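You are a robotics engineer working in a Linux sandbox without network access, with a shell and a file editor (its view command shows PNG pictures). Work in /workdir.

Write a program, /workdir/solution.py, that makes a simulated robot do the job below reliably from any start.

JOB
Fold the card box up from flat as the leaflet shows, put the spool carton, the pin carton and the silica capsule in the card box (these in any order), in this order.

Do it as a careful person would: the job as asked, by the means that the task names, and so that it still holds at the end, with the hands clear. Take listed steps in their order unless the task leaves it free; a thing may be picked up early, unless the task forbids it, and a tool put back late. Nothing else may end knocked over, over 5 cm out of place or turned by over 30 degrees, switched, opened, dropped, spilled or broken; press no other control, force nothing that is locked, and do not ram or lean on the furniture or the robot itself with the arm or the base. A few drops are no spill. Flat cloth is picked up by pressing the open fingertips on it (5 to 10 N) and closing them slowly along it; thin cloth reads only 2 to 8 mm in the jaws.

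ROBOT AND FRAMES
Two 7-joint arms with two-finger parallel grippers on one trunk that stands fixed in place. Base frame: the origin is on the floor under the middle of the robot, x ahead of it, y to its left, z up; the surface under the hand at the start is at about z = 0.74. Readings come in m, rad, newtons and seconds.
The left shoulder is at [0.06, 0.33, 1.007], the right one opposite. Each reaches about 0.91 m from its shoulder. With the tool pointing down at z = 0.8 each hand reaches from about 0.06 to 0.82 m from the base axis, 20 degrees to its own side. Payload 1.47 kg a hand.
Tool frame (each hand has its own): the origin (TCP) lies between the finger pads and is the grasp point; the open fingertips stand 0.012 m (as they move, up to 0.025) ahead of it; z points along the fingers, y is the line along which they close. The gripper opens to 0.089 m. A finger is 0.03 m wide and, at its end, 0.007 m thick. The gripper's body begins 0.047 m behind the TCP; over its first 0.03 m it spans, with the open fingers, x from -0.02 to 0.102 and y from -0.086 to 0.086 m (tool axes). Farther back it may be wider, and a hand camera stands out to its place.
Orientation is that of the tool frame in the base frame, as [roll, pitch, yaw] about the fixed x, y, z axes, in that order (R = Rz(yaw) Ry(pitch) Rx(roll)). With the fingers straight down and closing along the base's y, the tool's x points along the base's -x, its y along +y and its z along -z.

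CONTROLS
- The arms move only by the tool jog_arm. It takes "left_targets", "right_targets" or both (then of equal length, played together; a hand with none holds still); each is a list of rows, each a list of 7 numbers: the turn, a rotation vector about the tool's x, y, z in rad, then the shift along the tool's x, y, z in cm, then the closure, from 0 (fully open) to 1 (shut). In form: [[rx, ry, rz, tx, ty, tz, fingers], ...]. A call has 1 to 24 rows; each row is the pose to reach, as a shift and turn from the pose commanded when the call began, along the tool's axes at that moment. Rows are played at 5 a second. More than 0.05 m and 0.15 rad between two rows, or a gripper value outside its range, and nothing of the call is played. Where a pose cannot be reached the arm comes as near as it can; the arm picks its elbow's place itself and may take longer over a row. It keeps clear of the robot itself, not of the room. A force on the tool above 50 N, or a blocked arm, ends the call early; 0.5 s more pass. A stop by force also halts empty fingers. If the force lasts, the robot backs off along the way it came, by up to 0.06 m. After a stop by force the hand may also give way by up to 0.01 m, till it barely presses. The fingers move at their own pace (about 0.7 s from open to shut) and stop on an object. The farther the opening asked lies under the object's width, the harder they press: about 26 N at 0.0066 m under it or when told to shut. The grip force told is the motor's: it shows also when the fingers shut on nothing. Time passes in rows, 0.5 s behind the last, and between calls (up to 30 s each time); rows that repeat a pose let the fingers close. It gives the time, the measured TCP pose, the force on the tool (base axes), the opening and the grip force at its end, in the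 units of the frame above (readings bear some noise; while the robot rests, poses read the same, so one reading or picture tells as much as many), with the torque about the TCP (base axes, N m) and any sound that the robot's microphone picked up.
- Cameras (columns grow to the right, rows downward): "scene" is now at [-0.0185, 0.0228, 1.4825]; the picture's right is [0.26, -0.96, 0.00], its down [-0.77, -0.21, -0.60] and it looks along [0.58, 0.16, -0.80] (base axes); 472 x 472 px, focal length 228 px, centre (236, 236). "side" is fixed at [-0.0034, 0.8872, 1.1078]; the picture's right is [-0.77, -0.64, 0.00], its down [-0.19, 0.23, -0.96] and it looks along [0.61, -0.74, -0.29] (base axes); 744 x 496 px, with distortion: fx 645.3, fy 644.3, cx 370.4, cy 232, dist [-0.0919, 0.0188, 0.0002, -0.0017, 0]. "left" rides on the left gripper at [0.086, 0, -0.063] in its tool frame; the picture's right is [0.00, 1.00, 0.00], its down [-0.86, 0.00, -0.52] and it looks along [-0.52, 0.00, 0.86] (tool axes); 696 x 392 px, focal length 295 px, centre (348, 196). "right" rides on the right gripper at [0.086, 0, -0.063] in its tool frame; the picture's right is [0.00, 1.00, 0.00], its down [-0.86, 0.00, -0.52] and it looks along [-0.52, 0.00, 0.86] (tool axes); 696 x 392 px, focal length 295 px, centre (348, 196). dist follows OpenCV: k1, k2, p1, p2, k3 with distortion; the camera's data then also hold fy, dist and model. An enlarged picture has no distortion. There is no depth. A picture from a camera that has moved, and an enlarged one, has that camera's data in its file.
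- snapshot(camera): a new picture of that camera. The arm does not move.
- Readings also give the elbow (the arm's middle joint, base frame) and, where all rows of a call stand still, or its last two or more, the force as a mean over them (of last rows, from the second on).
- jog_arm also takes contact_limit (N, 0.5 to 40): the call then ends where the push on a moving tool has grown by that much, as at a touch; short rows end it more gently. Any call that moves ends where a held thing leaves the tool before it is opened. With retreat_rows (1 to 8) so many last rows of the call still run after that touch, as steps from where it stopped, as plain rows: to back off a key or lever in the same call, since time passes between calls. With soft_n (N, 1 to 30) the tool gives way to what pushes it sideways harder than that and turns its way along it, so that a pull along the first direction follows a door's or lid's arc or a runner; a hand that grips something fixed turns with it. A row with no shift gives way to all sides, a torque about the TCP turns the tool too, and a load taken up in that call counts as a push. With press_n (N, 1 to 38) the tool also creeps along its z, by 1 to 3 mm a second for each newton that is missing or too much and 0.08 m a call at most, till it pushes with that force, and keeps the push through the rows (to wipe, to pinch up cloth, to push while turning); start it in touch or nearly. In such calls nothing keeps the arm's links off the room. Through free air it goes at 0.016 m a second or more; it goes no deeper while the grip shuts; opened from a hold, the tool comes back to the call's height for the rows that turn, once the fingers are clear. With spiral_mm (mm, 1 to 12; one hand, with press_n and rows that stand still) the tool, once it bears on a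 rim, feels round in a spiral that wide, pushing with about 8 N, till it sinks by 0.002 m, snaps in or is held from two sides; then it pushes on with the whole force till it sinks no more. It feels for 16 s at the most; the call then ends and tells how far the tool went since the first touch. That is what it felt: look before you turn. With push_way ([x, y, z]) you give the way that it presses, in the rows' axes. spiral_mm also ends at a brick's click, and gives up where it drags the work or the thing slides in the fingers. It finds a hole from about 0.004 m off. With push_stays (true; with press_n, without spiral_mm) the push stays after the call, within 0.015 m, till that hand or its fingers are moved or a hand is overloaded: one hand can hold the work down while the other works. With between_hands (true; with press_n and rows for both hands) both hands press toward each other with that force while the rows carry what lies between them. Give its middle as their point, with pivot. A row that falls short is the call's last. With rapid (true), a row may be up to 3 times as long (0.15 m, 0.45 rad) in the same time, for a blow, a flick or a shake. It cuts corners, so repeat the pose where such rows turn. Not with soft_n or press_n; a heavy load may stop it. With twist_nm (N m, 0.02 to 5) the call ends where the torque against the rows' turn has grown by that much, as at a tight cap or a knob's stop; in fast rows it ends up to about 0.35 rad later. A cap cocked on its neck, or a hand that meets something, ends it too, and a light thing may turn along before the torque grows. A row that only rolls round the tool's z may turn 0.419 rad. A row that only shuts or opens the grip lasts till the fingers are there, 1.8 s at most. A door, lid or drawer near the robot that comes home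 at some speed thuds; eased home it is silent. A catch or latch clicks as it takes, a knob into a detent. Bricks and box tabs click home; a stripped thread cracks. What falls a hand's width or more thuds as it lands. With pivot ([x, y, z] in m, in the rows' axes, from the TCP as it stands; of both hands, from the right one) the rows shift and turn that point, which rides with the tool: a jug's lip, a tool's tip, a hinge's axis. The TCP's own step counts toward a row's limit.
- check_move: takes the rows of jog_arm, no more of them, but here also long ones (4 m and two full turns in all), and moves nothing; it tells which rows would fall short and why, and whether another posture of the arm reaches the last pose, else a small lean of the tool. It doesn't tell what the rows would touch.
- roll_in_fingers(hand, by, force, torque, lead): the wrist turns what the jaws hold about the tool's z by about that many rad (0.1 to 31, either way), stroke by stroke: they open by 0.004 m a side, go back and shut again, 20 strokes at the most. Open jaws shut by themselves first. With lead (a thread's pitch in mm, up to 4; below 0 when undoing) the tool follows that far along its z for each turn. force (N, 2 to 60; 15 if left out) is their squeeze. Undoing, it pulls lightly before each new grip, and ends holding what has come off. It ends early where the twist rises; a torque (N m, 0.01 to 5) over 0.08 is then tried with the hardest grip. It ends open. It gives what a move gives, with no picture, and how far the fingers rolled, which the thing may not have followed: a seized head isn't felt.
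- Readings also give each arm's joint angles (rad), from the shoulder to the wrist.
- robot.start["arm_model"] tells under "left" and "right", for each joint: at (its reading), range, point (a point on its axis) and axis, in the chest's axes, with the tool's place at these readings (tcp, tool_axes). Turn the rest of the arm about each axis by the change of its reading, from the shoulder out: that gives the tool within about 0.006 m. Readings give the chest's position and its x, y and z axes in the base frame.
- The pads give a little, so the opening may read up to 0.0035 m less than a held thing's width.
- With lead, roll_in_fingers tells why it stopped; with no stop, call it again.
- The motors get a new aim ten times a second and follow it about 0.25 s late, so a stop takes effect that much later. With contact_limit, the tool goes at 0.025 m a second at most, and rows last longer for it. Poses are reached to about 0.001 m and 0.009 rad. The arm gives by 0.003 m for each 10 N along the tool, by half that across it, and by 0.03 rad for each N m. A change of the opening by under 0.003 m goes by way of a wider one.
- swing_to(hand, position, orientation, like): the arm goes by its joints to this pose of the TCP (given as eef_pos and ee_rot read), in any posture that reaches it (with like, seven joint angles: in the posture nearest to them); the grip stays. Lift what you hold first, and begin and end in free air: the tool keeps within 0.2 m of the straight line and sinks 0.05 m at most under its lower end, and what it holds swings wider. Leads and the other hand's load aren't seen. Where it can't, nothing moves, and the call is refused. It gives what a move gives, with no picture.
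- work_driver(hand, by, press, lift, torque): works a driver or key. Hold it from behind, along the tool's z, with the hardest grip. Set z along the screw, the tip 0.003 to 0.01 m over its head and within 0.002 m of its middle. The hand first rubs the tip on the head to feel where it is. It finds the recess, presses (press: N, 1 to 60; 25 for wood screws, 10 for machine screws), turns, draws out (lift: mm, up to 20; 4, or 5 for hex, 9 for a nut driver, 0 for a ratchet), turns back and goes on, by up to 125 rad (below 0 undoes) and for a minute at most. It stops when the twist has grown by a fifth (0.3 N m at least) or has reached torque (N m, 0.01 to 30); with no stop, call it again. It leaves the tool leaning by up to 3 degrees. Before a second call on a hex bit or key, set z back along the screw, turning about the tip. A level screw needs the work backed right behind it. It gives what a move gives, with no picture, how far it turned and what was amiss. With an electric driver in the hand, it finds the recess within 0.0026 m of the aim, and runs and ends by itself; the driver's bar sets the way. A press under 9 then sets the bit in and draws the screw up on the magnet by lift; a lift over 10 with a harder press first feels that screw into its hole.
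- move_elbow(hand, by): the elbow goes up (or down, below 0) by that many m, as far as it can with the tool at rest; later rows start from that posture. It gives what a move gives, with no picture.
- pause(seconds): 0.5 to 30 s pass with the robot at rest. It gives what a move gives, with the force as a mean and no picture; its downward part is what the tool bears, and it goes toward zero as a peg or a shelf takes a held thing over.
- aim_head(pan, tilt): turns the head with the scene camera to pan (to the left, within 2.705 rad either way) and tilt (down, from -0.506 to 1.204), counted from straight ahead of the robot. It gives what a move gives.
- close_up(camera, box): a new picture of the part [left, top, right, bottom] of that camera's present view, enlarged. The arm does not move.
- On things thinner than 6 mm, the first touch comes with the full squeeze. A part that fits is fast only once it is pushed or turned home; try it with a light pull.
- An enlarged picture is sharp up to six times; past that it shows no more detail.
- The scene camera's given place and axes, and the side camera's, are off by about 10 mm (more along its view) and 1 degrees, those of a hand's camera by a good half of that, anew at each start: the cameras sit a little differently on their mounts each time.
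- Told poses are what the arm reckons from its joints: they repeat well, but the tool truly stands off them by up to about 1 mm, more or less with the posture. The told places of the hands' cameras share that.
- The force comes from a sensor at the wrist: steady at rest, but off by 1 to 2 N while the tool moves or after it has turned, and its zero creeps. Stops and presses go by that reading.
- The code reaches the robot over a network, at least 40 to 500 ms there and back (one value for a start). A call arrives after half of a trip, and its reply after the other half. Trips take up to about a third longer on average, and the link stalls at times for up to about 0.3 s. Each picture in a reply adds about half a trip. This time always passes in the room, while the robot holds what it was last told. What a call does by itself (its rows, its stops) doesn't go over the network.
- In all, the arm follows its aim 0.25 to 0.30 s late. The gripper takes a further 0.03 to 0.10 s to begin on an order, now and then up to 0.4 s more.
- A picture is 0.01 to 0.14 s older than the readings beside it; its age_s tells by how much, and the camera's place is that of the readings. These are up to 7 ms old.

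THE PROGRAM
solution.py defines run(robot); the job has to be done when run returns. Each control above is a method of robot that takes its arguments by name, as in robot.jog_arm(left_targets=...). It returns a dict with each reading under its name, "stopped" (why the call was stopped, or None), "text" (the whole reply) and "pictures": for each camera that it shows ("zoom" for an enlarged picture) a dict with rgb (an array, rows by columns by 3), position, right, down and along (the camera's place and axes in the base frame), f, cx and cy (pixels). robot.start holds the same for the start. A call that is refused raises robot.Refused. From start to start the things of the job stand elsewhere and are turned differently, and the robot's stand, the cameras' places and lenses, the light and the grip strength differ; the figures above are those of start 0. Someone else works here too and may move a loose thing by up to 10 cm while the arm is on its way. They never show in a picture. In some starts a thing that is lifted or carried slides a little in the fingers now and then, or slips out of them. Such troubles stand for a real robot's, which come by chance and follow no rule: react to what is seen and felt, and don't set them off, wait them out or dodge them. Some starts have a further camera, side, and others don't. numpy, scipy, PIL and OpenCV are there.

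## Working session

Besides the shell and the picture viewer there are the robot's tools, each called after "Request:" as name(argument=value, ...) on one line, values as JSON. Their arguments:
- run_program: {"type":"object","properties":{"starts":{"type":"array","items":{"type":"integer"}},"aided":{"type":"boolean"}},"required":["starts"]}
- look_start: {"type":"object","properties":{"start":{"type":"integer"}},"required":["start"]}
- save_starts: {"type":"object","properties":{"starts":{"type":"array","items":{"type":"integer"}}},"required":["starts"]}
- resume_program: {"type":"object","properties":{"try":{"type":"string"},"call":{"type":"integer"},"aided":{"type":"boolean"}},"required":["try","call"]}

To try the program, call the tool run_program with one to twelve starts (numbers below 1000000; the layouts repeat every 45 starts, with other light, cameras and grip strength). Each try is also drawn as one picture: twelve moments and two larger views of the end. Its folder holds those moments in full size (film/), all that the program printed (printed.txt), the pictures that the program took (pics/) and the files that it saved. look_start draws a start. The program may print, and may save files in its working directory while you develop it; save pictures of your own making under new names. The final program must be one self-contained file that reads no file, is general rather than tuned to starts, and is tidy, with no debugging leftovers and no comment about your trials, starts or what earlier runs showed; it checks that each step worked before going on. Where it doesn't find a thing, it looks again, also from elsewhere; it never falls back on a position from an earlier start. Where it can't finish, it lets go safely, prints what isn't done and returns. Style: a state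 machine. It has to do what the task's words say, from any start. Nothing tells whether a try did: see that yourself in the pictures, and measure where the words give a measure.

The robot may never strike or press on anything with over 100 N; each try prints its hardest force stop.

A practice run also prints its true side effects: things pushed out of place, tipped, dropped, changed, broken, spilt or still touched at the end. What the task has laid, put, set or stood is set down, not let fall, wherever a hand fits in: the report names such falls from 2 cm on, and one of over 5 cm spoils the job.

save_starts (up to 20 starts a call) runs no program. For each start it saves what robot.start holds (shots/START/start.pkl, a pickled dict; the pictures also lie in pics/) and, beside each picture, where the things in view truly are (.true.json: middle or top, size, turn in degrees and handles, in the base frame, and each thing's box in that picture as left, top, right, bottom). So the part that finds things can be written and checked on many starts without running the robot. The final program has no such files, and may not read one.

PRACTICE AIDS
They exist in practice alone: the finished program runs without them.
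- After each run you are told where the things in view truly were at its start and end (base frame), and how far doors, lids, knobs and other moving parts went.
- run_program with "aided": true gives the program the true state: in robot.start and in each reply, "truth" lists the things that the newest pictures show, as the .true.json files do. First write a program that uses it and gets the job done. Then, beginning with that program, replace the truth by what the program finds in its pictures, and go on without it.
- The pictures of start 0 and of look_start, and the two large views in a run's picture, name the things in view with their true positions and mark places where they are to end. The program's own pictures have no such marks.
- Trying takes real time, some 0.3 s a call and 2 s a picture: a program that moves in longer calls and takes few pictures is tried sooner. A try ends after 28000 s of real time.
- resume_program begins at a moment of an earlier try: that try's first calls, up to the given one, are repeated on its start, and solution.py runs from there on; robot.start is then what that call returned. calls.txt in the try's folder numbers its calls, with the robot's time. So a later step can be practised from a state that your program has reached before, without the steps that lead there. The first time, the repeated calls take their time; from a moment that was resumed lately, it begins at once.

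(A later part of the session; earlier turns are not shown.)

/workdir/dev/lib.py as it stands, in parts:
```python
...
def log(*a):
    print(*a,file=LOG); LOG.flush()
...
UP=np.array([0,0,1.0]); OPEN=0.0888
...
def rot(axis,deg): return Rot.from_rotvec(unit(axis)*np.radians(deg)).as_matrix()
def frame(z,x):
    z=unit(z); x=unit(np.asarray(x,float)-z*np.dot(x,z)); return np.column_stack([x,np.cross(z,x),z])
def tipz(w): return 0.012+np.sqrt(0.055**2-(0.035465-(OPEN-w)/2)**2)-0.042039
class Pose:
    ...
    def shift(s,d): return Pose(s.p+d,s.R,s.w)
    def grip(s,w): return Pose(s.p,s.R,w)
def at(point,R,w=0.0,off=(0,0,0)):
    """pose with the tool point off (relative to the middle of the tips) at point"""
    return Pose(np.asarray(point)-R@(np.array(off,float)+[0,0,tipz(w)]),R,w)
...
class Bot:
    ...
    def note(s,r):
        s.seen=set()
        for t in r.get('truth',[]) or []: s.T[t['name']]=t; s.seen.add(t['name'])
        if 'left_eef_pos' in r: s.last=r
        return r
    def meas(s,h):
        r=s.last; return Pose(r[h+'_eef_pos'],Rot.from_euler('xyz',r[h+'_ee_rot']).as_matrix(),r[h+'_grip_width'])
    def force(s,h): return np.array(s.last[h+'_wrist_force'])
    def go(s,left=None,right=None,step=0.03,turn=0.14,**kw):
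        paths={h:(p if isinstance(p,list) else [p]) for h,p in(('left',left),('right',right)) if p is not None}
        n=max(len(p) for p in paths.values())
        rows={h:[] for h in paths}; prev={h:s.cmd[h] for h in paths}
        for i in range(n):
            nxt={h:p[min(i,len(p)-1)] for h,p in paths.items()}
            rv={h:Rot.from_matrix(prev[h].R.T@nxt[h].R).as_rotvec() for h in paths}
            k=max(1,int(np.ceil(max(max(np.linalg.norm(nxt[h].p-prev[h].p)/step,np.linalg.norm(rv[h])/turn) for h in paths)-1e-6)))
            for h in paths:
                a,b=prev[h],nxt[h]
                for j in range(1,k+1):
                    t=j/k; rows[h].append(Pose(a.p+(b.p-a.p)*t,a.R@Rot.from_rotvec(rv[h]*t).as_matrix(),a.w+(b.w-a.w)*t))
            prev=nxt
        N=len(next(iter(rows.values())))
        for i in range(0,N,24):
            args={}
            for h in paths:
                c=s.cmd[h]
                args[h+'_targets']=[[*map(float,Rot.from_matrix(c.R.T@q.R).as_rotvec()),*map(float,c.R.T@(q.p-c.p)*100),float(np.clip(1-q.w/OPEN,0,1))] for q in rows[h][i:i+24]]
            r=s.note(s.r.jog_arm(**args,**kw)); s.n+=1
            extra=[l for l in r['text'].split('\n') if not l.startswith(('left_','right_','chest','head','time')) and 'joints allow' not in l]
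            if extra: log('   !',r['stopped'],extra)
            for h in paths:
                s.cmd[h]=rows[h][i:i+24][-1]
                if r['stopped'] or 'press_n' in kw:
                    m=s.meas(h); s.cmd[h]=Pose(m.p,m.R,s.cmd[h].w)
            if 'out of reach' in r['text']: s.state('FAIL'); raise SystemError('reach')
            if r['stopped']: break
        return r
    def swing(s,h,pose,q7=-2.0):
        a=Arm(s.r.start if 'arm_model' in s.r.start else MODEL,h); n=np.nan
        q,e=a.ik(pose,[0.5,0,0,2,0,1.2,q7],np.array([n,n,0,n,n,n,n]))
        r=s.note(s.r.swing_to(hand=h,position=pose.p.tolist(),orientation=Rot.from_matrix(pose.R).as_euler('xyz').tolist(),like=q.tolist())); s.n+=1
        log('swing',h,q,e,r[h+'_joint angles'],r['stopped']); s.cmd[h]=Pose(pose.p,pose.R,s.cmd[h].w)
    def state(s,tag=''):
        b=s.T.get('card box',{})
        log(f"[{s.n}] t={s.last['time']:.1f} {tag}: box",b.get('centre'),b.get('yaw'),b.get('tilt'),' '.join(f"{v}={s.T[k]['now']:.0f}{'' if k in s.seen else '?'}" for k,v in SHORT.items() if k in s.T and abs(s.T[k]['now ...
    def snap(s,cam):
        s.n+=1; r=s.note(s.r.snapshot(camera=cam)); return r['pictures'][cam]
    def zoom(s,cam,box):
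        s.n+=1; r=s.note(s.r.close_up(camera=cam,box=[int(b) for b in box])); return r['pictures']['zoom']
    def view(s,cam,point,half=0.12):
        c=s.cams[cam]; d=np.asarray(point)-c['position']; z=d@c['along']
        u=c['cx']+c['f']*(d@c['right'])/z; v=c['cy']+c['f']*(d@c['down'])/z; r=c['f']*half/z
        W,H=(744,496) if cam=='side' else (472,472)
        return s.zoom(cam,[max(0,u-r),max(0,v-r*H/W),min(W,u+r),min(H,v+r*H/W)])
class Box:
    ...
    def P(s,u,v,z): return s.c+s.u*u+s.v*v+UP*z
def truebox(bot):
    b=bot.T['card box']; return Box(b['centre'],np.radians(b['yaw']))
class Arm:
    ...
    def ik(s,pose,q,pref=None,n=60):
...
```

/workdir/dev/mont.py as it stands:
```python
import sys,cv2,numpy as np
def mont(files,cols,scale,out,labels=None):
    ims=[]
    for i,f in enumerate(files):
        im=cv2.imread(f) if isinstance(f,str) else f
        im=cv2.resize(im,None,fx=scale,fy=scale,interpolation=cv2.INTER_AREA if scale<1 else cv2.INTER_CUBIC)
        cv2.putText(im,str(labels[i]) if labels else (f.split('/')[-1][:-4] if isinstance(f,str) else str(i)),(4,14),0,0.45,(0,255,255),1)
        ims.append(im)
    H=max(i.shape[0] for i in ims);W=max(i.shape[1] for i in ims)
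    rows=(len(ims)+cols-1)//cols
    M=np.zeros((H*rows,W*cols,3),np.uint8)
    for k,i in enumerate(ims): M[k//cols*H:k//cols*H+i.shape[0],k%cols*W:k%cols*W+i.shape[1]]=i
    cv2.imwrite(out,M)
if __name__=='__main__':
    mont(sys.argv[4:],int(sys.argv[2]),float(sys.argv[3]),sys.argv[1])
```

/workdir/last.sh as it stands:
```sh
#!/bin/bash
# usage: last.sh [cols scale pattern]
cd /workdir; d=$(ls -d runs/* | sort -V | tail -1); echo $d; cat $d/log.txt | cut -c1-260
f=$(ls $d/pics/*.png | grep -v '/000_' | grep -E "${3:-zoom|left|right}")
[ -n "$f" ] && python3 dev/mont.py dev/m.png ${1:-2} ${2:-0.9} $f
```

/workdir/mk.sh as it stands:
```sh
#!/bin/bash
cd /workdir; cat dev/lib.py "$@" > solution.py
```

View /workdir/dev/m.png

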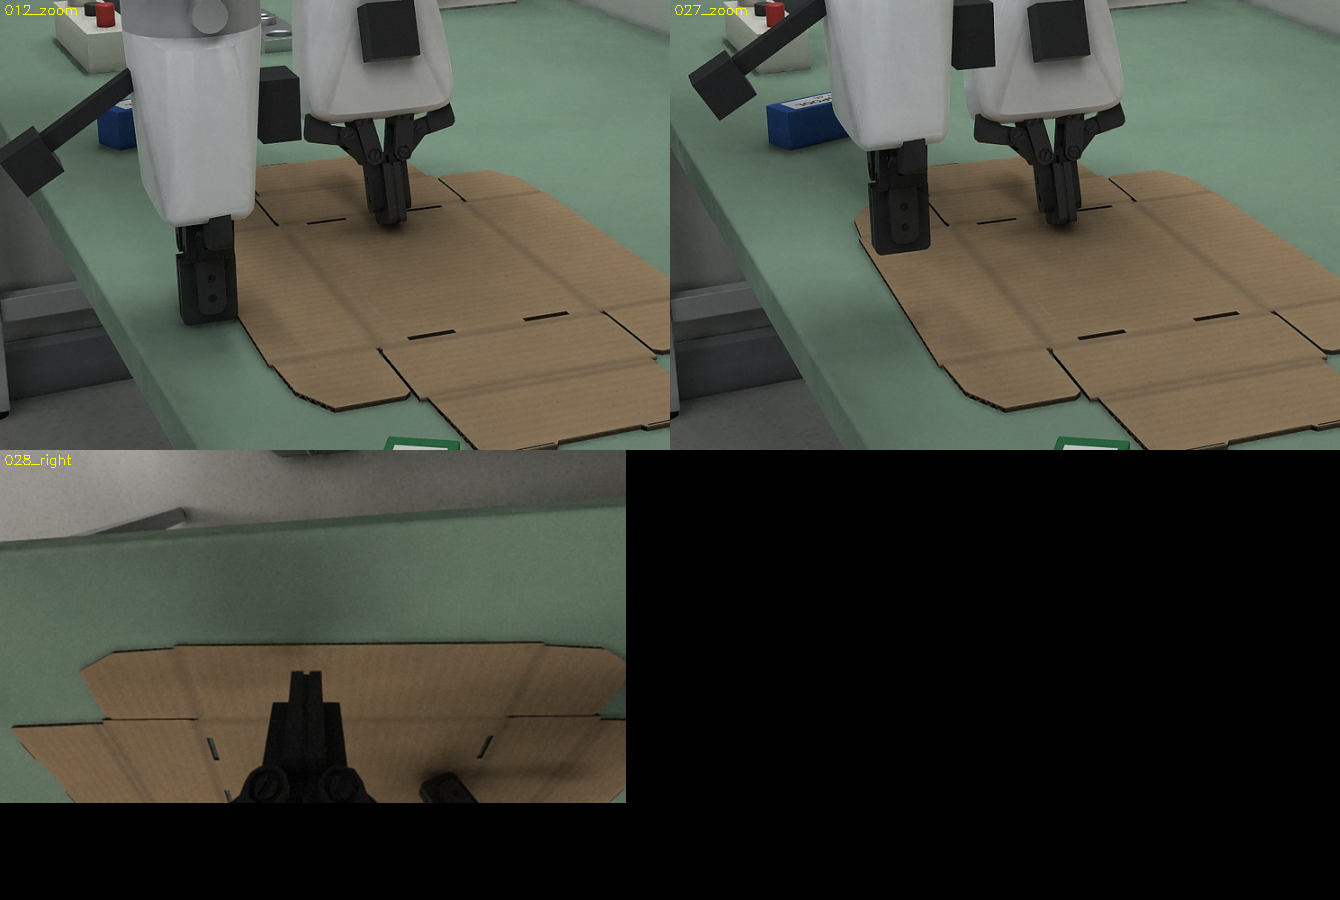

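```bash
cd /workdir; python3 - <<'E'
s=open('dev/lib.py').read()
s=s.replace("q,e=a.ik(pose,[0.5,0,0,2,0,1.2,q7],np.array([n,n,0,n,n,n,n]))","q,e=min((a.ik(pose,[0.5,0,0,2,0,1.2,k],np.array([n,n,0,n,n,n,n])) for k in (-2,0,2)),key=lambda t:t[1])")
s=s.replace("if extra: log('   !',r['stopped'],extra)","if extra: log('   !',[e.replace('the force on the tool changed by as much as was asked; the commanded pose now lies on the row\\'s line, as far along as the tool got','touch') for e in extra])")
s=s.replace("log('swing',h,q,e,r[h+'_joint angles'],r['stopped'])","log('swing',h,round(e,3),r[h+'_joint angles'],r['stopped'])")
open('dev/lib.py','w').write(s)
E
cat > dev/e1.py <<'E'
def run(robot):
    bot=Bot(robot); bot.cams=robot.start['pictures']; B=truebox(bot); bot.state('start')
    RL=frame(-UP-0.35*B.u,B.u); RR=frame(-UP,-B.v)
    bot.swing('left',at(B.P(0.1,0,0.15),RL,0)); bot.swing('right',at(B.P(-0.06,-0.15,0.15),RR,0))
    bot.go(left=at(B.P(0.085,0.025,0.015),RL,0.05,(0.015,0,0)),right=at(B.P(-0.0,-0.155,0.015),RR,0)); bot.state('above')
    r=bot.go(left=bot.cmd['left'].shift(-UP*0.02),step=0.002,contact_limit=8); bot.state('touch L'); log(bot.meas('left').p)
    r=bot.go(left=[bot.cmd['left']]*4,press_n=30,push_way=(RL.T@-UP).tolist(),push_stays=True); bot.state('press L'); log(bot.meas('left').p)
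    r=bot.go(right=bot.cmd['right'].shift(-UP*0.02),step=0.002,contact_limit=3); bot.state('touch R'); log(bot.meas('right').p,tipz(0))
    r=bot.go(right=bot.cmd['right'].shift(UP*0.0004)); bot.state('up 1'); log(bot.cmd['right'].p,bot.meas('right').p)
    r=bot.go(right=bot.cmd['right'].shift(B.v*0.02),step=0.001,contact_limit=2); bot.state('touch edge'); log((bot.meas('right').p-B.c)@B.v)
    for i in range(3):
        r=bot.go(right=[bot.cmd['right'].shift(B.v*0.0005)]*3); bot.state('preload'); log((bot.meas('right').p-B.c)@B.v)
    c=bot.cmd['right']
    for a in (1,2,3,6,10,15,20,30,40):
        t=np.radians(a)
        bot.go(right=[c.shift(UP*0.063*np.sin(t)+B.v*0.063*(1-np.cos(t)))]*3,step=0.003);  bot.state(f'lift {a}')
    bot.view('side',B.P(0,-0.05,0.05),0.2)
    bot.go(right=bot.cmd['right'].shift(-B.v*0.03)); bot.state('release'); bot.snap('scene'); bot.state('release')
E
./mk.sh dev/e1.py
```

```text
(no output)
```

Request:
run_program(starts=[22], aided=true)

```text
start 22: the program ran to its end; ended at 37 s after 23 calls; force stops 0; side effects: sample box is still touched; picture: runs/007_start22/film.png
truly, at the start (base frame, m): card box middle [0.469, 0.007, 0.741], turned -94.0 degrees; spool carton middle [0.396, 0.38, 0.756], turned 110.0 degrees; card box inside top [0.473, 0.007, 0.743], turned -94.0 degrees; pin carton middle [0.333, -0.285, 0.756], turned -33.0 degrees; silica capsule middle [0.664, -0.213, 0.757], turned 74.0 degrees; card box left front ear middle [0.38, 0.148, 0.741], turned to 0.0 degrees (shut 90.0, open 0.0); card box right inner wall middle [0.456, -0.201, 0.741], turned to 0.0 degrees (shut 90.0, open 0.0); card box right wall top middle [0.458, -0.167, 0.741], turned to 0.0 degrees (shut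 90.0, open 0.0); card box right outer wall middle [0.46, -0.132, 0.741], turned to 0.0 degrees (shut 90.0, open 0.0); card box front wall middle [0.371, 0.013, 0.741], turned to 0.0 degrees (shut 90.0, open 0.0); card box right front ear middle [0.364, -0.121, 0.741], turned to 0.0 degrees (shut 90.0, open 0.0); card box left outer wall middle [0.477, 0.147, 0.741], turned to 0.0 degrees (shut 90.0, open 0.0); card box left wall top middle [0.479, 0.182, 0.741], turned to 0.0 degrees (shut 90.0, open 0.0); card box left inner wall middle [0.482, 0.216, 0.741], turned to 0.0 degrees (shut 90.0, open 0.0); card box right back ear middle [0.557, -0.133, 0.741], turned to 0.0 degrees (shut 90.0, open 0.0); card box left back ear middle [0.574, 0.136, 0.741], turned to 0.0 degrees (shut 90.0, open 0.0)
truly, at the end (base frame, m): card box middle [0.471, 0.007, 0.741], turned -93.0 degrees; spool carton middle [0.396, 0.38, 0.756], turned 110.0 degrees; card box inside top [0.475, 0.006, 0.743], turned -93.0 degrees; pin carton middle [0.333, -0.285, 0.756], turned -33.0 degrees; silica capsule middle [0.664, -0.213, 0.757], turned 74.0 degrees; card box left outer wall middle [0.479, 0.146, 0.741], turned to 0.0 degrees (shut 90.0, open 0.0); card box front wall middle [0.373, 0.012, 0.742], turned to 1.0 degrees (shut 90.0, open 0.0); card box left back ear middle [0.575, 0.135, 0.742], turned to 0.0 degrees (shut 90.0, open 0.0); card box left wall top middle [0.481, 0.181, 0.742], turned to -0.0 degrees (shut 90.0, open 0.0); card box back wall middle [0.569, 0.001, 0.741], turned to 0.0 degrees (shut 90.0, open 0.0); card box left inner wall middle [0.483, 0.215, 0.742], turned to -0.0 degrees (shut 90.0, open 0.0); card box left front ear middle [0.382, 0.147, 0.742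], turned to 0.0 degrees (shut 90.0, open 0.0); card box right front ear middle [0.366, -0.122, 0.742], turned to -0.0 degrees (shut 90.0, open 0.0); card box right outer wall middle [0.462, -0.133, 0.742], turned to 0.1 degrees (shut 90.0, open 0.0); card box right back ear middle [0.559, -0.134, 0.742], turned to -0.0 degrees (shut 90.0, open 0.0); card box right wall top middle [0.46, -0.168, 0.742], turned to -0.0 degrees (shut 90.0, open 0.0)
truly, parts that move: card box left front ear turns from 90 (shut) to 0 (open) degrees: 0 at the start, 0 to 0 on the way, 0 at the end; card box right inner wall turns from 90 (shut) to 0 (open) degrees: 0 at the start, 0 to 0 on the way, 0 at the end; card box right wall top turns from 90 (shut) to 0 (open) degrees: 0 at the start, 0 to 0 on the way, -0 at the end; card box right outer wall turns from 90 (shut) to 0 (open) degrees: 0 at the start, 0 to 0.1 on the way, 0.1 at the end; card box front wall turns from 90 (shut) to 0 (open) degrees: 0 at the start, 0 to 2.3 on the way, 1 at the end; card box right front ear turns from 90 (shut) to 0 (open) degrees: 0 at the start, 0 to 0 on the way, -0 at the end; card box left outer wall turns from 90 (shut) to 0 (open) degrees: 0 at the start, 0 to 0 on the way, 0 at the end; card box left wall top turns from 90 (shut) to 0 (open) degrees: 0 at the start, 0 to 0 on the way, -0 at the end
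```

```bash
cd /workdir; ./last.sh
```

```text
runs/007_start22
[0] t=0.0 start: box [0.469, 0.007, 0.741] -94.0 0  FL [0. 0. 0.] FR [0. 0. 0.]
swing left 0.0 [0.545, 0.007, -0.19, 2.241, 0.442, 0.848, 1.566] None
swing right 0.0 [0.845, -0.216, 0.003, 2.429, -0.002, 0.932, -2.227] None
[3] t=8.7 above: box [0.469, 0.007, 0.741] -94.0 0  FL [-2.   2.8  1.6] FR [0.4 0.1 0.6]
   ! ['stopped in row 9 (left hand): touch']
[4] t=11.1 touch L: box [0.469, 0.007, 0.741] -94.0 0  FL [0.1 0.  0.7] FR [ 0.1  0.2 -0.1]
[0.4999 0.0834 0.7696]
[5] t=13.1 press L: box [0.469, 0.007, 0.741] -94.0 0  FL [-9.7  4.9 32.4] FR [0.2 0.1 0. ]
[0.501  0.0834 0.7683]
   ! ['stopped in row 10 (right hand): touch']
[6] t=15.6 touch R: box [0.469, 0.007, 0.741] -94.0 0  FL [-9.   4.4 30.4] FR [-0.3 -0.6 -0.1]
[0.3139 0.0179 0.7643] 0.024230381560876472
[7] t=16.4 up 1: box [0.469, 0.007, 0.741] -94.0 0  FL [-8.8  4.6 30.4] FR [-0.1 -0.8  0. ]
[0.3139 0.0179 0.7647] [0.3138 0.0179 0.7644]
   ! ['stopped in row 14 (right hand): touch']
[8] t=19.8 touch edge: box [0.47, 0.007, 0.741] -93.0 0  FL [-8.1  4.3 30.1] FR [0.2 0.1 0. ]
-0.14444654437988189
[9] t=21.0 preload: box [0.47, 0.007, 0.741] -93.0 0  FL [-7.6  2.9 28.9] FR [0.1 0.5 0.1]
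-0.14406147005452682
[10] t=22.2 preload: box [0.47, 0.007, 0.741] -93.0 0  FL [-7.3  3.  29.1] FR [-0.9  1.3  0.2]
-0.1439128841178799
[11] t=23.4 preload: box [0.47, 0.007, 0.741] -93.0 0  FL [-7.3  2.8 28.9] FR [-1.   0.9  0.4]
-0.14381312771285393
[12] t=24.6 lift 1: box [0.47, 0.007, 0.741] -93.0 0 F=1 FL [-7.2  2.7 29. ] FR [-1.7  0.   0.4]
[13] t=25.8 lift 2: box [0.47, 0.007, 0.741] -93.0 0 F=2 FL [-7.1  2.8 28.7] FR [-1.9  0.2 -0.2]
[14] t=27.0 lift 3: box [0.47, 0.007, 0.741] -93.0 0 F=2 FL [-6.5  3.1 28.9] FR [-2.   0.1 -0.8]
[15] t=28.4 lift 6: box [0.471, 0.007, 0.741] -93.0 0 F=1 FL [-6.4  3.2 28.9] FR [0.1 0.4 0. ]
[16] t=29.8 lift 10: box [0.471, 0.007, 0.741] -93.0 0 F=1 FL [-6.3  3.  28.9] FR [-0.1  0.6  0. ]
[17] t=31.2 lift 15: box [0.471, 0.007, 0.741] -93.0 0 F=1 FL [-6.4  3.  28.9] FR [0.1 0.6 0. ]
[18] t=32.6 lift 20: box [0.471, 0.007, 0.741] -93.0 0 F=1 FL [-6.1  2.9 28.6] FR [0.3 0.7 0.1]
[19] t=34.4 lift 30: box [0.471, 0.007, 0.741] -93.0 0 F=1 FL [-6.   2.8 28.6] FR [-0.1  0.6  0.1]
[20] t=36.2 lift 40: box [0.471, 0.007, 0.741] -93.0 0 F=1 FL [-5.9  2.8 28.7] FR [ 0.   0.6 -0.1]
[22] t=37.1 release: box [0.471, 0.007, 0.741] -93.0 0 F=1 FL [-5.8  3.  28.3] FR [-0.2  0.5  0.2]
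[23] t=37.1 release: box [0.471, 0.007, 0.741] -93.0 0 F=1 FL [-5.8  3.  28.3] FR [-0.2  0.5  0.2]
```

```bash
cd /workdir; cat > mk.sh <<'E'
#!/bin/bash
# usage: mk.sh START files...
cd /workdir; s=$1; shift
python3 - $s > /tmp/hdr.py <<'P'
import pickle,sys,numpy as np
st=pickle.load(open(f'shots/{sys.argv[1]}/start.pkl','rb'))
print('MODEL=',{k:st[k] for k in('arm_model','chest position')})
print('CAMS=',{c:{k:np.array(v).tolist() for k,v in p.items() if k!='rgb'} for c,p in st['pictures'].items()})
P
cat /tmp/hdr.py dev/lib.py "$@" > solution.py
E
sed -i "s/c=s.cams\[cam\]/c=CAMS[cam]/" dev/lib.py
cat > dev/e1.py <<'E'
def run(robot):
    bot=Bot(robot); B=truebox(bot); bot.state('start'); log(list(robot.start))
    c=bot.cmd['right']; way=(c.R.T@B.v).tolist()
    bot.go(right=[c]*4,press_n=8,push_way=way,push_stays=True); bot.state('pressed');log((bot.meas('right').p-B.c)@B.v,bot.meas('right').p)
    c=bot.cmd['right']
    for a in (1,2,3,6,10,15,20,30,40):
        t=np.radians(a)
        bot.go(right=[c.shift(UP*0.063*np.sin(t)+B.v*0.063*(1-np.cos(t)))]*3,step=0.003);  bot.state(f'lift {a}')
    bot.view('side',B.P(0,-0.05,0.05),0.2)
    bot.go(right=bot.cmd['right'].shift(-B.v*0.03)); bot.state('release'); bot.note(robot.pause(seconds=10)); bot.snap('scene'); bot.state('release')
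E
./mk.sh 22 dev/e1.py
```

```text
(no output)
```

Request:
resume_program(try="007_start22", call=8, aided=true)

```text
start 22: the program ran to its end; ended at 46 s after 14 calls; force stops 0; side effects: sample box is still touched; picture: runs/008_start22/film.png
truly, at the start (base frame, m): card box middle [0.469, 0.007, 0.741], turned -94.0 degrees; spool carton middle [0.396, 0.38, 0.756], turned 110.0 degrees; card box inside top [0.473, 0.007, 0.743], turned -94.0 degrees; pin carton middle [0.333, -0.285, 0.756], turned -33.0 degrees; silica capsule middle [0.664, -0.213, 0.757], turned 74.0 degrees; card box left front ear middle [0.38, 0.148, 0.741], turned to 0.0 degrees (shut 90.0, open 0.0); card box right inner wall middle [0.456, -0.201, 0.741], turned to 0.0 degrees (shut 90.0, open 0.0); card box right wall top middle [0.458, -0.167, 0.741], turned to 0.0 degrees (shut 90.0, open 0.0); card box right outer wall middle [0.46, -0.132, 0.741], turned to 0.0 degrees (shut 90.0, open 0.0); card box front wall middle [0.371, 0.013, 0.741], turned to 0.0 degrees (shut 90.0, open 0.0); card box right front ear middle [0.364, -0.121, 0.741], turned to 0.0 degrees (shut 90.0, open 0.0); card box left outer wall middle [0.477, 0.147, 0.741], turned to 0.0 degrees (shut 90.0, open 0.0); card box left wall top middle [0.479, 0.182, 0.741], turned to 0.0 degrees (shut 90.0, open 0.0); card box left inner wall middle [0.482, 0.216, 0.741], turned to 0.0 degrees (shut 90.0, open 0.0); card box right back ear middle [0.557, -0.133, 0.741], turned to 0.0 degrees (shut 90.0, open 0.0); card box left back ear middle [0.574, 0.136, 0.741], turned to 0.0 degrees (shut 90.0, open 0.0)
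truly, at the end (base frame, m): card box middle [0.474, 0.006, 0.741], turned -93.0 degrees; spool carton middle [0.396, 0.38, 0.756], turned 110.0 degrees; card box inside top [0.478, 0.006, 0.743], turned -93.0 degrees; pin carton middle [0.333, -0.285, 0.756], turned -33.0 degrees; silica capsule middle [0.664, -0.213, 0.757], turned 74.0 degrees; card box left outer wall middle [0.481, 0.146, 0.741], turned to 0.0 degrees (shut 90.0, open 0.0); card box front wall middle [0.376, 0.011, 0.742], turned to 0.1 degrees (shut 90.0, open 0.0); card box left back ear middle [0.577, 0.136, 0.742], turned to 0.0 degrees (shut 90.0, open 0.0); card box left wall top middle [0.483, 0.181, 0.742], turned to -0.0 degrees (shut 90.0, open 0.0); card box back wall middle [0.572, 0.001, 0.742], turned to 0.0 degrees (shut 90.0, open 0.0); card box left inner wall middle [0.485, 0.215, 0.742], turned to -0.0 degrees (shut 90.0, open 0.0); card box left front ear middle [0.384, 0.146, 0.742], turned to 0.0 degrees (shut 90.0, open 0.0); card box right front ear middle [0.37, -0.124, 0.742], turned to 0.0 degrees (shut 90.0, open 0.0); card box right outer wall middle [0.467, -0.134, 0.742], turned to 0.2 degrees (shut 90.0, open 0.0); card box right back ear middle [0.564, -0.134, 0.742], turned to -0.0 degrees (shut 90.0, open 0.0); card box right wall top middle [0.465, -0.169, 0.742], turned to -0.0 degrees (shut 90.0, open 0.0)
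truly, parts that move: card box left front ear turns from 90 (shut) to 0 (open) degrees: 0 at the start, 0 to 0 on the way, 0 at the end; card box right inner wall turns from 90 (shut) to 0 (open) degrees: 0 at the start, 0 to 0 on the way, 0 at the end; card box right wall top turns from 90 (shut) to 0 (open) degrees: 0 at the start, 0 to 0 on the way, -0 at the end; card box right outer wall turns from 90 (shut) to 0 (open) degrees: 0 at the start, 0 to 0.2 on the way, 0.2 at the end; card box front wall turns from 90 (shut) to 0 (open) degrees: 0 at the start, 0 to 6.7 on the way, 0.1 at the end; card box right front ear turns from 90 (shut) to 0 (open) degrees: 0 at the start, 0 to 0 on the way, 0 at the end; card box left outer wall turns from 90 (shut) to 0 (open) degrees: 0 at the start, 0 to 0 on the way, 0 at the end; card box left wall top turns from 90 (shut) to 0 (open) degrees: 0 at the start, 0 to 0 on the way, -0 at the end
```

```bash
cd /workdir; ./last.sh
```

```text
runs/008_start22
[0] t=19.8 start: box [0.47, 0.007, 0.741] -93.0 0  FL [-8.1  4.3 30.1] FR [0.2 0.1 0. ]
['stopped', 'text', 'time', 'left_eef_pos', 'left_ee_rot', 'left_wrist_force', 'left_still pressing with', 'left_torque', 'left_grip_width', 'left_finger_force', 'left_joint angles', 'left_elbow', 'right_eef_pos', 'right_ee_rot', 'right_wrist_force', 'right_to
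[1] t=21.2 pressed: box [0.472, 0.007, 0.741] -93.0 0  FL [-5.4  3.1 29.3] FR [-6.5 -0.6  2.6]
-0.14219748897035767 [0.3281 0.0164 0.7646]
[2] t=22.4 lift 1: box [0.473, 0.006, 0.741] -93.0 0  FL [-5.   2.8 28.8] FR [-5.   0.6  0.6]
[3] t=23.6 lift 2: box [0.473, 0.006, 0.741] -93.0 0 F=1 FL [-4.9  2.6 28.9] FR [-4.   0.3  0.1]
[4] t=24.8 lift 3: box [0.473, 0.006, 0.741] -93.0 0 F=2 FL [-4.8  2.9 29. ] FR [-3.7  0.2 -0.4]
[5] t=26.2 lift 6: box [0.474, 0.006, 0.741] -93.0 0 F=4 FL [-4.6  2.4 29. ] FR [-3.4  0.4 -1.6]
[6] t=27.6 lift 10: box [0.474, 0.006, 0.741] -93.0 0 F=7 FL [-4.6  2.6 29. ] FR [-4.2  0.5 -1.6]
[7] t=29.0 lift 15: box [0.474, 0.006, 0.741] -93.0 0  FL [-4.6  2.5 28.9] FR [ 0.2  0.5 -0.2]
[8] t=30.4 lift 20: box [0.474, 0.006, 0.741] -93.0 0  FL [-3.9  1.6 29. ] FR [0.3 0.6 0.3]
[9] t=32.2 lift 30: box [0.474, 0.006, 0.741] -93.0 0  FL [-4.   1.6 28.6] FR [0.  0.6 0.1]
[10] t=34.0 lift 40: box [0.474, 0.006, 0.741] -93.0 0  FL [-4.1  1.7 28.7] FR [0.2 0.5 0.1]
[12] t=34.9 release: box [0.474, 0.006, 0.741] -93.0 0  FL [-3.8  1.8 28.4] FR [0.3 0.9 0.2]
[13] t=45.5 release: box [0.474, 0.006, 0.741] -93.0 0  FL [-3.9  1.6 28.5] FR [-0.1  1.   0.2]
```

```bash
cd /workdir; cat > dev/e1.py <<'E'
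def run(robot):
    bot=Bot(robot); B=truebox(bot); bot.state('start')
    c=bot.cmd['right']; way=(c.R.T@B.v).tolist()
    arc=lambda a,f: c.shift(UP*0.063*np.sin(np.radians(a))+B.v*(f+0.063*(1-np.cos(np.radians(a)))))
    bot.go(right=[arc(0,0.003),arc(4,0.004),arc(10,0.005),arc(18,0.005),arc(26,0.006),arc(30,0.012),arc(30,0.02)]); bot.state('lift')
    bot.view('side',B.P(0,-0.05,0.05),0.2)
    if bot.T['card box front wall']['now']<10: return
    c=bot.cmd['right']
    for d in (0,0.01,0.02,0.03,0.04):
        bot.go(right=[c.shift(B.v*d)]*3,step=0.01); bot.state(f'push {d}')
        bot.go(right=[c.shift(-B.v*0.035)]*3,step=0.01); bot.state('release')
        bot.go(right=[c.shift(-B.v*0.035-UP*0.03),c.shift(-B.v*0.02-UP*0.03)],step=0.01)
E
./mk.sh 22 dev/e1.py
```

```text
(no output)
```

Request:
resume_program(try="007_start22", call=8, aided=true)

```text
start 22: the program ran to its end; ended at 22 s after 2 calls; force stops 0; side effects: sample box is still touched; picture: runs/009_start22/film.png
truly, at the start (base frame, m): card box middle [0.469, 0.007, 0.741], turned -94.0 degrees; spool carton middle [0.396, 0.38, 0.756], turned 110.0 degrees; card box inside top [0.473, 0.007, 0.743], turned -94.0 degrees; pin carton middle [0.333, -0.285, 0.756], turned -33.0 degrees; silica capsule middle [0.664, -0.213, 0.757], turned 74.0 degrees; card box left front ear middle [0.38, 0.148, 0.741], turned to 0.0 degrees (shut 90.0, open 0.0); card box right inner wall middle [0.456, -0.201, 0.741], turned to 0.0 degrees (shut 90.0, open 0.0); card box right wall top middle [0.458, -0.167, 0.741], turned to 0.0 degrees (shut 90.0, open 0.0); card box right outer wall middle [0.46, -0.132, 0.741], turned to 0.0 degrees (shut 90.0, open 0.0); card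 box front wall middle [0.371, 0.013, 0.741], turned to 0.0 degrees (shut 90.0, open 0.0); card box right front ear middle [0.364, -0.121, 0.741], turned to 0.0 degrees (shut 90.0, open 0.0); card box left outer wall middle [0.477, 0.147, 0.741], turned to 0.0 degrees (shut 90.0, open 0.0); card box left wall top middle [0.479, 0.182, 0.741], turned to 0.0 degrees (shut 90.0, open 0.0); card box left inner wall middle [0.482, 0.216, 0.741], turned to 0.0 degrees (shut 90.0, open 0.0); card box right back ear middle [0.557, -0.133, 0.741], turned to 0.0 degrees (shut 90.0, open 0.0); card box left back ear middle [0.574, 0.136, 0.741], turned to 0.0 degrees (shut 90.0, open 0.0)
truly, at the end (base frame, m): card box middle [0.472, 0.006, 0.741], turned -93.0 degrees; spool carton middle [0.396, 0.38, 0.756], turned 110.0 degrees; card box inside top [0.476, 0.006, 0.743], turned -93.0 degrees; pin carton middle [0.333, -0.285, 0.756], turned -33.0 degrees; silica capsule middle [0.664, -0.213, 0.757], turned 74.0 degrees; card box front wall middle [0.374, 0.011, 0.742], turned to 0.3 degrees (shut 90.0, open 0.0); card box left outer wall middle [0.479, 0.146, 0.741], turned to 0.0 degrees (shut 90.0, open 0.0); card box left back ear middle [0.576, 0.136, 0.742], turned to 0.0 degrees (shut 90.0, open 0.0); card box left wall top middle [0.481, 0.181, 0.742], turned to -0.0 degrees (shut 90.0, open 0.0); card box back wall middle [0.57, 0.001, 0.741], turned to 0.0 degrees (shut 90.0, open 0.0); card box left inner wall middle [0.483, 0.215, 0.742], turned to -0.0 degrees (shut 90.0, open 0.0); card box left front ear middle [0.382, 0.146, 0.742], turned to 0.0 degrees (shut 90.0, open 0.0); card box right front ear middle [0.368, -0.123, 0.742], turned to -0.0 degrees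 (shut 90.0, open 0.0); card box right outer wall middle [0.465, -0.134, 0.742], turned to 0.1 degrees (shut 90.0, open 0.0); card box right wall top middle [0.463, -0.168, 0.742], turned to -0.0 degrees (shut 90.0, open 0.0); card box right back ear middle [0.562, -0.133, 0.742], turned to -0.0 degrees (shut 90.0, open 0.0)
truly, parts that move: card box left front ear turns from 90 (shut) to 0 (open) degrees: 0 at the start, 0 to 0 on the way, 0 at the end; card box right inner wall turns from 90 (shut) to 0 (open) degrees: 0 at the start, 0 to 0 on the way, 0 at the end; card box right wall top turns from 90 (shut) to 0 (open) degrees: 0 at the start, 0 to 0 on the way, -0 at the end; card box right outer wall turns from 90 (shut) to 0 (open) degrees: 0 at the start, 0 to 0.1 on the way, 0.1 at the end; card box front wall turns from 90 (shut) to 0 (open) degrees: 0 at the start, 0 to 0.3 on the way, 0.3 at the end; card box right front ear turns from 90 (shut) to 0 (open) degrees: 0 at the start, 0 to 0 on the way, -0 at the end; card box left outer wall turns from 90 (shut) to 0 (open) degrees: 0 at the start, 0 to 0 on the way, 0 at the end; card box left wall top turns from 90 (shut) to 0 (open) degrees: 0 at the start, 0 to 0 on the way, -0 at the end
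```

```bash
cd /workdir; ./last.sh
```

```text
runs/009_start22
[0] t=19.8 start: box [0.47, 0.007, 0.741] -93.0 0  FL [-8.1  4.3 30.1] FR [0.2 0.1 0. ]
[1] t=21.8 lift: box [0.472, 0.006, 0.741] -93.0 0  FL [-5.7  3.2 29.3] FR [0.  0.5 0.2]
```

```bash
cd /workdir; cat > dev/e1.py <<'E'
def run(robot):
    bot=Bot(robot); B=truebox(bot); bot.state('start')
    c=bot.cmd['right']; R0=frame(-UP,-B.v)
    bot.go(right=[c.shift(-B.v*0.01),c.shift(-B.v*0.01+UP*0.03)])
    S=B.P(-0.07,-0.175,0)
    for ax,deg,off in (([0,1,0],0,(0,0,0)),([0,1,0],20,(-0.015,0,0)),([0,1,0],40,(-0.015,0,0)),([0,1,0],-20,(0.015,0,0)),([1,0,0],20,(0,0.007,0)),([1,0,0],-20,(0,-0.007,0)),([1,0,0],-40,(0,-0.007,0))):
        R=R0@rot(ax,deg)
        try:
            bot.go(right=at(S+UP*0.02,R,0,off)); bot.go(right=at(S+UP*0.005,R,0,off))
        except SystemError:
            bot.cmd['right']=bot.meas('right').grip(0); continue
        bot.go(right=bot.cmd['right'].shift(-UP*0.01),step=0.001,contact_limit=2); m=bot.meas('right')
        log(ax,deg,'corner z',(m.p+m.R@(np.array(off)+[0,0,tipz(0)]))[2]-0.74,bot.force('right'))
        if deg in(0,-40): bot.view('side',S+UP*0.015,0.04)
        bot.go(right=bot.cmd['right'].shift(UP*0.02))
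    bot.zoom('right',[290,220,400,330])
E
./mk.sh 22 dev/e1.py
```

```text
(no output)
```

Request:
resume_program(try="007_start22", call=8, aided=true)

```text
start 22: the program ran to its end; ended at 60 s after 32 calls; force stops 0; side effects: sample box is still touched; picture: runs/010_start22/film.png
truly, at the start (base frame, m): card box middle [0.469, 0.007, 0.741], turned -94.0 degrees; spool carton middle [0.396, 0.38, 0.756], turned 110.0 degrees; card box inside top [0.473, 0.007, 0.743], turned -94.0 degrees; pin carton middle [0.333, -0.285, 0.756], turned -33.0 degrees; silica capsule middle [0.664, -0.213, 0.757], turned 74.0 degrees; card box left front ear middle [0.38, 0.148, 0.741], turned to 0.0 degrees (shut 90.0, open 0.0); card box right inner wall middle [0.456, -0.201, 0.741], turned to 0.0 degrees (shut 90.0, open 0.0); card box right wall top middle [0.458, -0.167, 0.741], turned to 0.0 degrees (shut 90.0, open 0.0); card box right outer wall middle [0.46, -0.132, 0.741], turned to 0.0 degrees (shut 90.0, open 0.0); card box front wall middle [0.371, 0.013, 0.741], turned to 0.0 degrees (shut 90.0, open 0.0); card box right front ear middle [0.364, -0.121, 0.741], turned to 0.0 degrees (shut 90.0, open 0.0); card box left outer wall middle [0.477, 0.147, 0.741], turned to 0.0 degrees (shut 90.0, open 0.0); card box left wall top middle [0.479, 0.182, 0.741], turned to 0.0 degrees (shut 90.0, open 0.0); card box left inner wall middle [0.482, 0.216, 0.741], turned to 0.0 degrees (shut 90.0, open 0.0); card box right back ear middle [0.557, -0.133, 0.741], turned to 0.0 degrees (shut 90.0, open 0.0); card box left back ear middle [0.574, 0.136, 0.741], turned to 0.0 degrees (shut 90.0, open 0.0)
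truly, at the end (base frame, m): card box middle [0.471, 0.006, 0.741], turned -94.0 degrees; spool carton middle [0.396, 0.38, 0.756], turned 110.0 degrees; card box inside top [0.475, 0.006, 0.743], turned -94.0 degrees; pin carton middle [0.333, -0.285, 0.756], turned -33.0 degrees; silica capsule middle [0.664, -0.213, 0.757], turned 74.0 degrees; card box left outer wall middle [0.48, 0.146, 0.742], turned to 0.0 degrees (shut 90.0, open 0.0); card box left back ear middle [0.576, 0.135, 0.742], turned to 0.0 degrees (shut 90.0, open 0.0); card box right front ear middle [0.366, -0.122, 0.742], turned to -0.0 degrees (shut 90.0, open 0.0); card box left wall top middle [0.482, 0.181, 0.742], turned to -0.0 degrees (shut 90.0, open 0.0); card box back wall middle [0.569, 0.0, 0.741], turned to 0.0 degrees (shut 90.0, open 0.0); card box front wall middle [0.373, 0.013, 0.742], turned to 0.1 degrees (shut 90.0, open 0.0); card box left inner wall middle [0.484, 0.215, 0.742], turned to -0.0 degrees (shut 90.0, open 0.0); card box left front ear middle [0.383, 0.147, 0.742], turned to 0.0 degrees (shut 90.0, open 0.0); card box right outer wall middle [0.462, -0.133, 0.742], turned to 0.1 degrees (shut 90.0, open 0.0); card box right wall top middle [0.46, -0.168, 0.742], turned to -0.0 degrees (shut 90.0, open 0.0); card box right inner wall middle [0.458, -0.202, 0.742], turned to -0.0 degrees (shut 90.0, open 0.0)
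truly, parts that move: card box left front ear turns from 90 (shut) to 0 (open) degrees: 0 at the start, 0 to 0 on the way, 0 at the end; card box right inner wall turns from 90 (shut) to 0 (open) degrees: 0 at the start, 0 to 0 on the way, -0 at the end; card box right wall top turns from 90 (shut) to 0 (open) degrees: 0 at the start, 0 to 0 on the way, -0 at the end; card box right outer wall turns from 90 (shut) to 0 (open) degrees: 0 at the start, 0 to 0.1 on the way, 0.1 at the end; card box front wall turns from 90 (shut) to 0 (open) degrees: 0 at the start, 0 to 0.1 on the way, 0.1 at the end; card box right front ear turns from 90 (shut) to 0 (open) degrees: 0 at the start, 0 to 0 on the way, -0 at the end; card box left outer wall turns from 90 (shut) to 0 (open) degrees: 0 at the start, 0 to 0 on the way, 0 at the end; card box left wall top turns from 90 (shut) to 0 (open) degrees: 0 at the start, 0 to 0 on the way, -0 at the end
```

```bash
cd /workdir; ./last.sh 3 0.8
```

```text
runs/010_start22
[0] t=19.8 start: box [0.47, 0.007, 0.741] -93.0 0  FL [-8.1  4.3 30.1] FR [0.2 0.1 0. ]
   ! ['stopped in row 7 (right hand): touch']
[0, 1, 0] 0 corner z -3.030236946532927e-05 [ 0.4  0.1 -0.6]
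   ! ['stopped in row 7 (right hand): touch']
[0, 1, 0] 20 corner z -1.0447626205833949e-05 [0.1 0.3 0.2]
   ! ['stopped in row 7 (right hand): touch']
[0, 1, 0] 40 corner z 8.00259065364406e-05 [-0.2  0.   0. ]
   ! ['stopped in row 7 (right hand): touch']
[0, 1, 0] -20 corner z -0.0002814710082997829 [-0.1 -0.2 -0.1]
   ! ['stopped in row 8 (right hand): touch']
[1, 0, 0] 20 corner z -0.0007637432844765923 [ 0.2 -0.5 -0.2]
   ! ['stopped in row 8 (right hand): touch']
[1, 0, 0] -20 corner z -0.000972117588494692 [-0.4 -0.3  0.2]
   ! ['stopped in row 9 (right hand): touch']
[1, 0, 0] -40 corner z -0.0012767528924617633 [ 0.1 -0.2 -0.1]
```

View /workdir/dev/m.png

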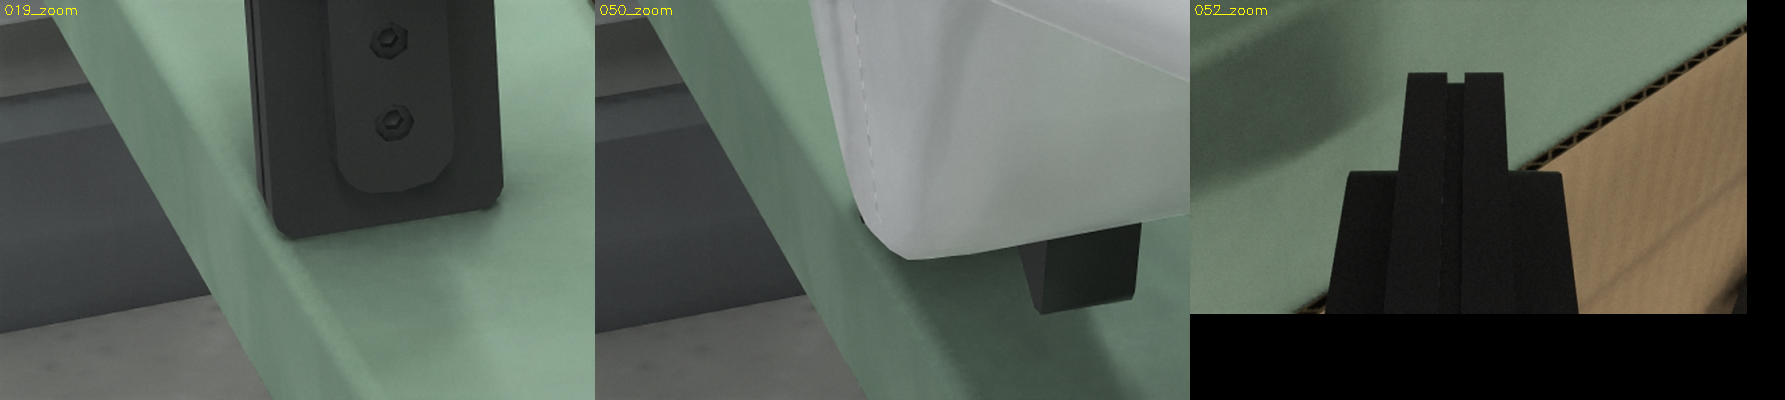

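```bash
cd /workdir; cat > dev/e1.py <<'E'
def run(robot):
    bot=Bot(robot); B=truebox(bot); bot.state('start')
    c=bot.cmd['right']
    bot.go(right=[c.shift(-B.v*0.01),c.shift(-B.v*0.01-B.u*0.2+UP*0.15).grip(OPEN)])
    R=frame(-UP+0.06*B.v,-B.u); sg=-np.sign(R[:,1]@B.v); off=(0,sg*OPEN/2,0)
    bot.swing('right',at(B.P(-0.2,-0.14,0.15),R,OPEN,off))
    u=-0.03
    F=lambda v,z: at(B.P(u,v,z),R,OPEN,off)
    bot.go(right=[F(-0.135,0.1),F(-0.135,0.006)])
    bot.go(right=F(-0.135,-0.004),step=0.001,contact_limit=2); m=bot.meas('right'); e=m.p+m.R@(np.array(off)+[0,0,tipz(OPEN)]); log('edge z',e[2]-0.74)
    z0=e[2]-0.74+0.0002
    bot.go(right=F(-0.135,z0))
    bot.go(right=F(-0.12,z0),step=0.001,contact_limit=2); m=bot.meas('right'); e=m.p+m.R@(np.array(off)+[0,0,tipz(OPEN)]); v0=(e-B.c)@B.v; log('edge v',v0)
    arc=lambda a,f: F(v0+f+0.063*(1-np.cos(np.radians(a))),z0+0.063*np.sin(np.radians(a)))
    bot.go(right=[arc(0,0.003),arc(0,0.003),arc(4,0.004),arc(10,0.004),arc(18,0.004),arc(26,0.004),arc(34,0.004)]); bot.state('lift')
    bot.view('side',B.P(0,-0.05,0.05),0.2); bot.snap('right')
E
./mk.sh 22 dev/e1.py
```

```text
(no output)
```

Request:
resume_program(try="007_start22", call=8, aided=true)

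```text
start 22: the program ran to its end; ended at 38 s after 9 calls; force stops 0; side effects: sample box is still touched; picture: runs/011_start22/film.png
truly, at the start (base frame, m): card box middle [0.469, 0.007, 0.741], turned -94.0 degrees; spool carton middle [0.396, 0.38, 0.756], turned 110.0 degrees; card box inside top [0.473, 0.007, 0.743], turned -94.0 degrees; pin carton middle [0.333, -0.285, 0.756], turned -33.0 degrees; silica capsule middle [0.664, -0.213, 0.757], turned 74.0 degrees; card box left front ear middle [0.38, 0.148, 0.741], turned to 0.0 degrees (shut 90.0, open 0.0); card box right inner wall middle [0.456, -0.201, 0.741], turned to 0.0 degrees (shut 90.0, open 0.0); card box right wall top middle [0.458, -0.167, 0.741], turned to 0.0 degrees (shut 90.0, open 0.0); card box right outer wall middle [0.46, -0.132, 0.741], turned to 0.0 degrees (shut 90.0, open 0.0); card box front wall middle [0.371, 0.013, 0.741], turned to 0.0 degrees (shut 90.0, open 0.0); card box right front ear middle [0.364, -0.121, 0.741], turned to 0.0 degrees (shut 90.0, open 0.0); card box left outer wall middle [0.477, 0.147, 0.741], turned to 0.0 degrees (shut 90.0, open 0.0); card box left wall top middle [0.479, 0.182, 0.741], turned to 0.0 degrees (shut 90.0, open 0.0); card box left inner wall middle [0.482, 0.216, 0.741], turned to 0.0 degrees (shut 90.0, open 0.0); card box right back ear middle [0.557, -0.133, 0.741], turned to 0.0 degrees (shut 90.0, open 0.0); card box left back ear middle [0.574, 0.136, 0.741], turned to 0.0 degrees (shut 90.0, open 0.0)
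truly, at the end (base frame, m): card box middle [0.471, 0.007, 0.741], turned -94.0 degrees; spool carton middle [0.396, 0.38, 0.756], turned 110.0 degrees; card box inside top [0.475, 0.006, 0.743], turned -94.0 degrees; pin carton middle [0.333, -0.285, 0.756], turned -33.0 degrees; silica capsule middle [0.664, -0.213, 0.757], turned 74.0 degrees; card box front wall middle [0.373, 0.013, 0.742], turned to 1.2 degrees (shut 90.0, open 0.0); card box left outer wall middle [0.479, 0.146, 0.741], turned to 0.0 degrees (shut 90.0, open 0.0); card box left back ear middle [0.575, 0.135, 0.742], turned to 0.0 degrees (shut 90.0, open 0.0); card box left wall top middle [0.481, 0.181, 0.742], turned to -0.0 degrees (shut 90.0, open 0.0); card box back wall middle [0.569, 0.001, 0.741], turned to 0.0 degrees (shut 90.0, open 0.0); card box right front ear middle [0.366, -0.122, 0.742], turned to -0.0 degrees (shut 90.0, open 0.0); card box left inner wall middle [0.483, 0.215, 0.742], turned to -0.0 degrees (shut 90.0, open 0.0); card box left front ear middle [0.382, 0.147, 0.742], turned to 0.0 degrees (shut 90.0, open 0.0); card box right outer wall middle [0.462, -0.133, 0.742], turned to 0.1 degrees (shut 90.0, open 0.0); card box right wall top middle [0.46, -0.168, 0.742], turned to -0.0 degrees (shut 90.0, open 0.0); card box right inner wall middle [0.458, -0.202, 0.742], turned to -0.0 degrees (shut 90.0, open 0.0)
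truly, parts that move: card box left front ear turns from 90 (shut) to 0 (open) degrees: 0 at the start, 0 to 0 on the way, 0 at the end; card box right inner wall turns from 90 (shut) to 0 (open) degrees: 0 at the start, 0 to 0 on the way, -0 at the end; card box right wall top turns from 90 (shut) to 0 (open) degrees: 0 at the start, 0 to 0 on the way, -0 at the end; card box right outer wall turns from 90 (shut) to 0 (open) degrees: 0 at the start, 0 to 0.1 on the way, 0.1 at the end; card box front wall turns from 90 (shut) to 0 (open) degrees: 0 at the start, 0 to 1.2 on the way, 1.2 at the end; card box right front ear turns from 90 (shut) to 0 (open) degrees: 0 at the start, 0 to 0 on the way, -0 at the end; card box left outer wall turns from 90 (shut) to 0 (open) degrees: 0 at the start, 0 to 0 on the way, 0 at the end; card box left wall top turns from 90 (shut) to 0 (open) degrees: 0 at the start, 0 to 0 on the way, -0 at the end
```

```bash
cd /workdir; ./last.sh 3 0.8
```

```text
runs/011_start22
[0] t=19.8 start: box [0.47, 0.007, 0.741] -93.0 0  FL [-8.1  4.3 30.1] FR [0.2 0.1 0. ]
swing right 0.0 [0.447, -0.421, 0.009, 2.651, -0.035, 0.86, 2.096] None
   ! ['stopped in row 8 (right hand): touch']
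edge z 0.0004774727512543153
   ! ['stopped in row 5 (right hand): touch']
edge v -0.13163360230411858
[7] t=37.7 lift: box [0.471, 0.007, 0.741] -94.0 0 F=1 FL [-6.2  3.1 28.7] FR [-0.1  0.2 -0.1]
```

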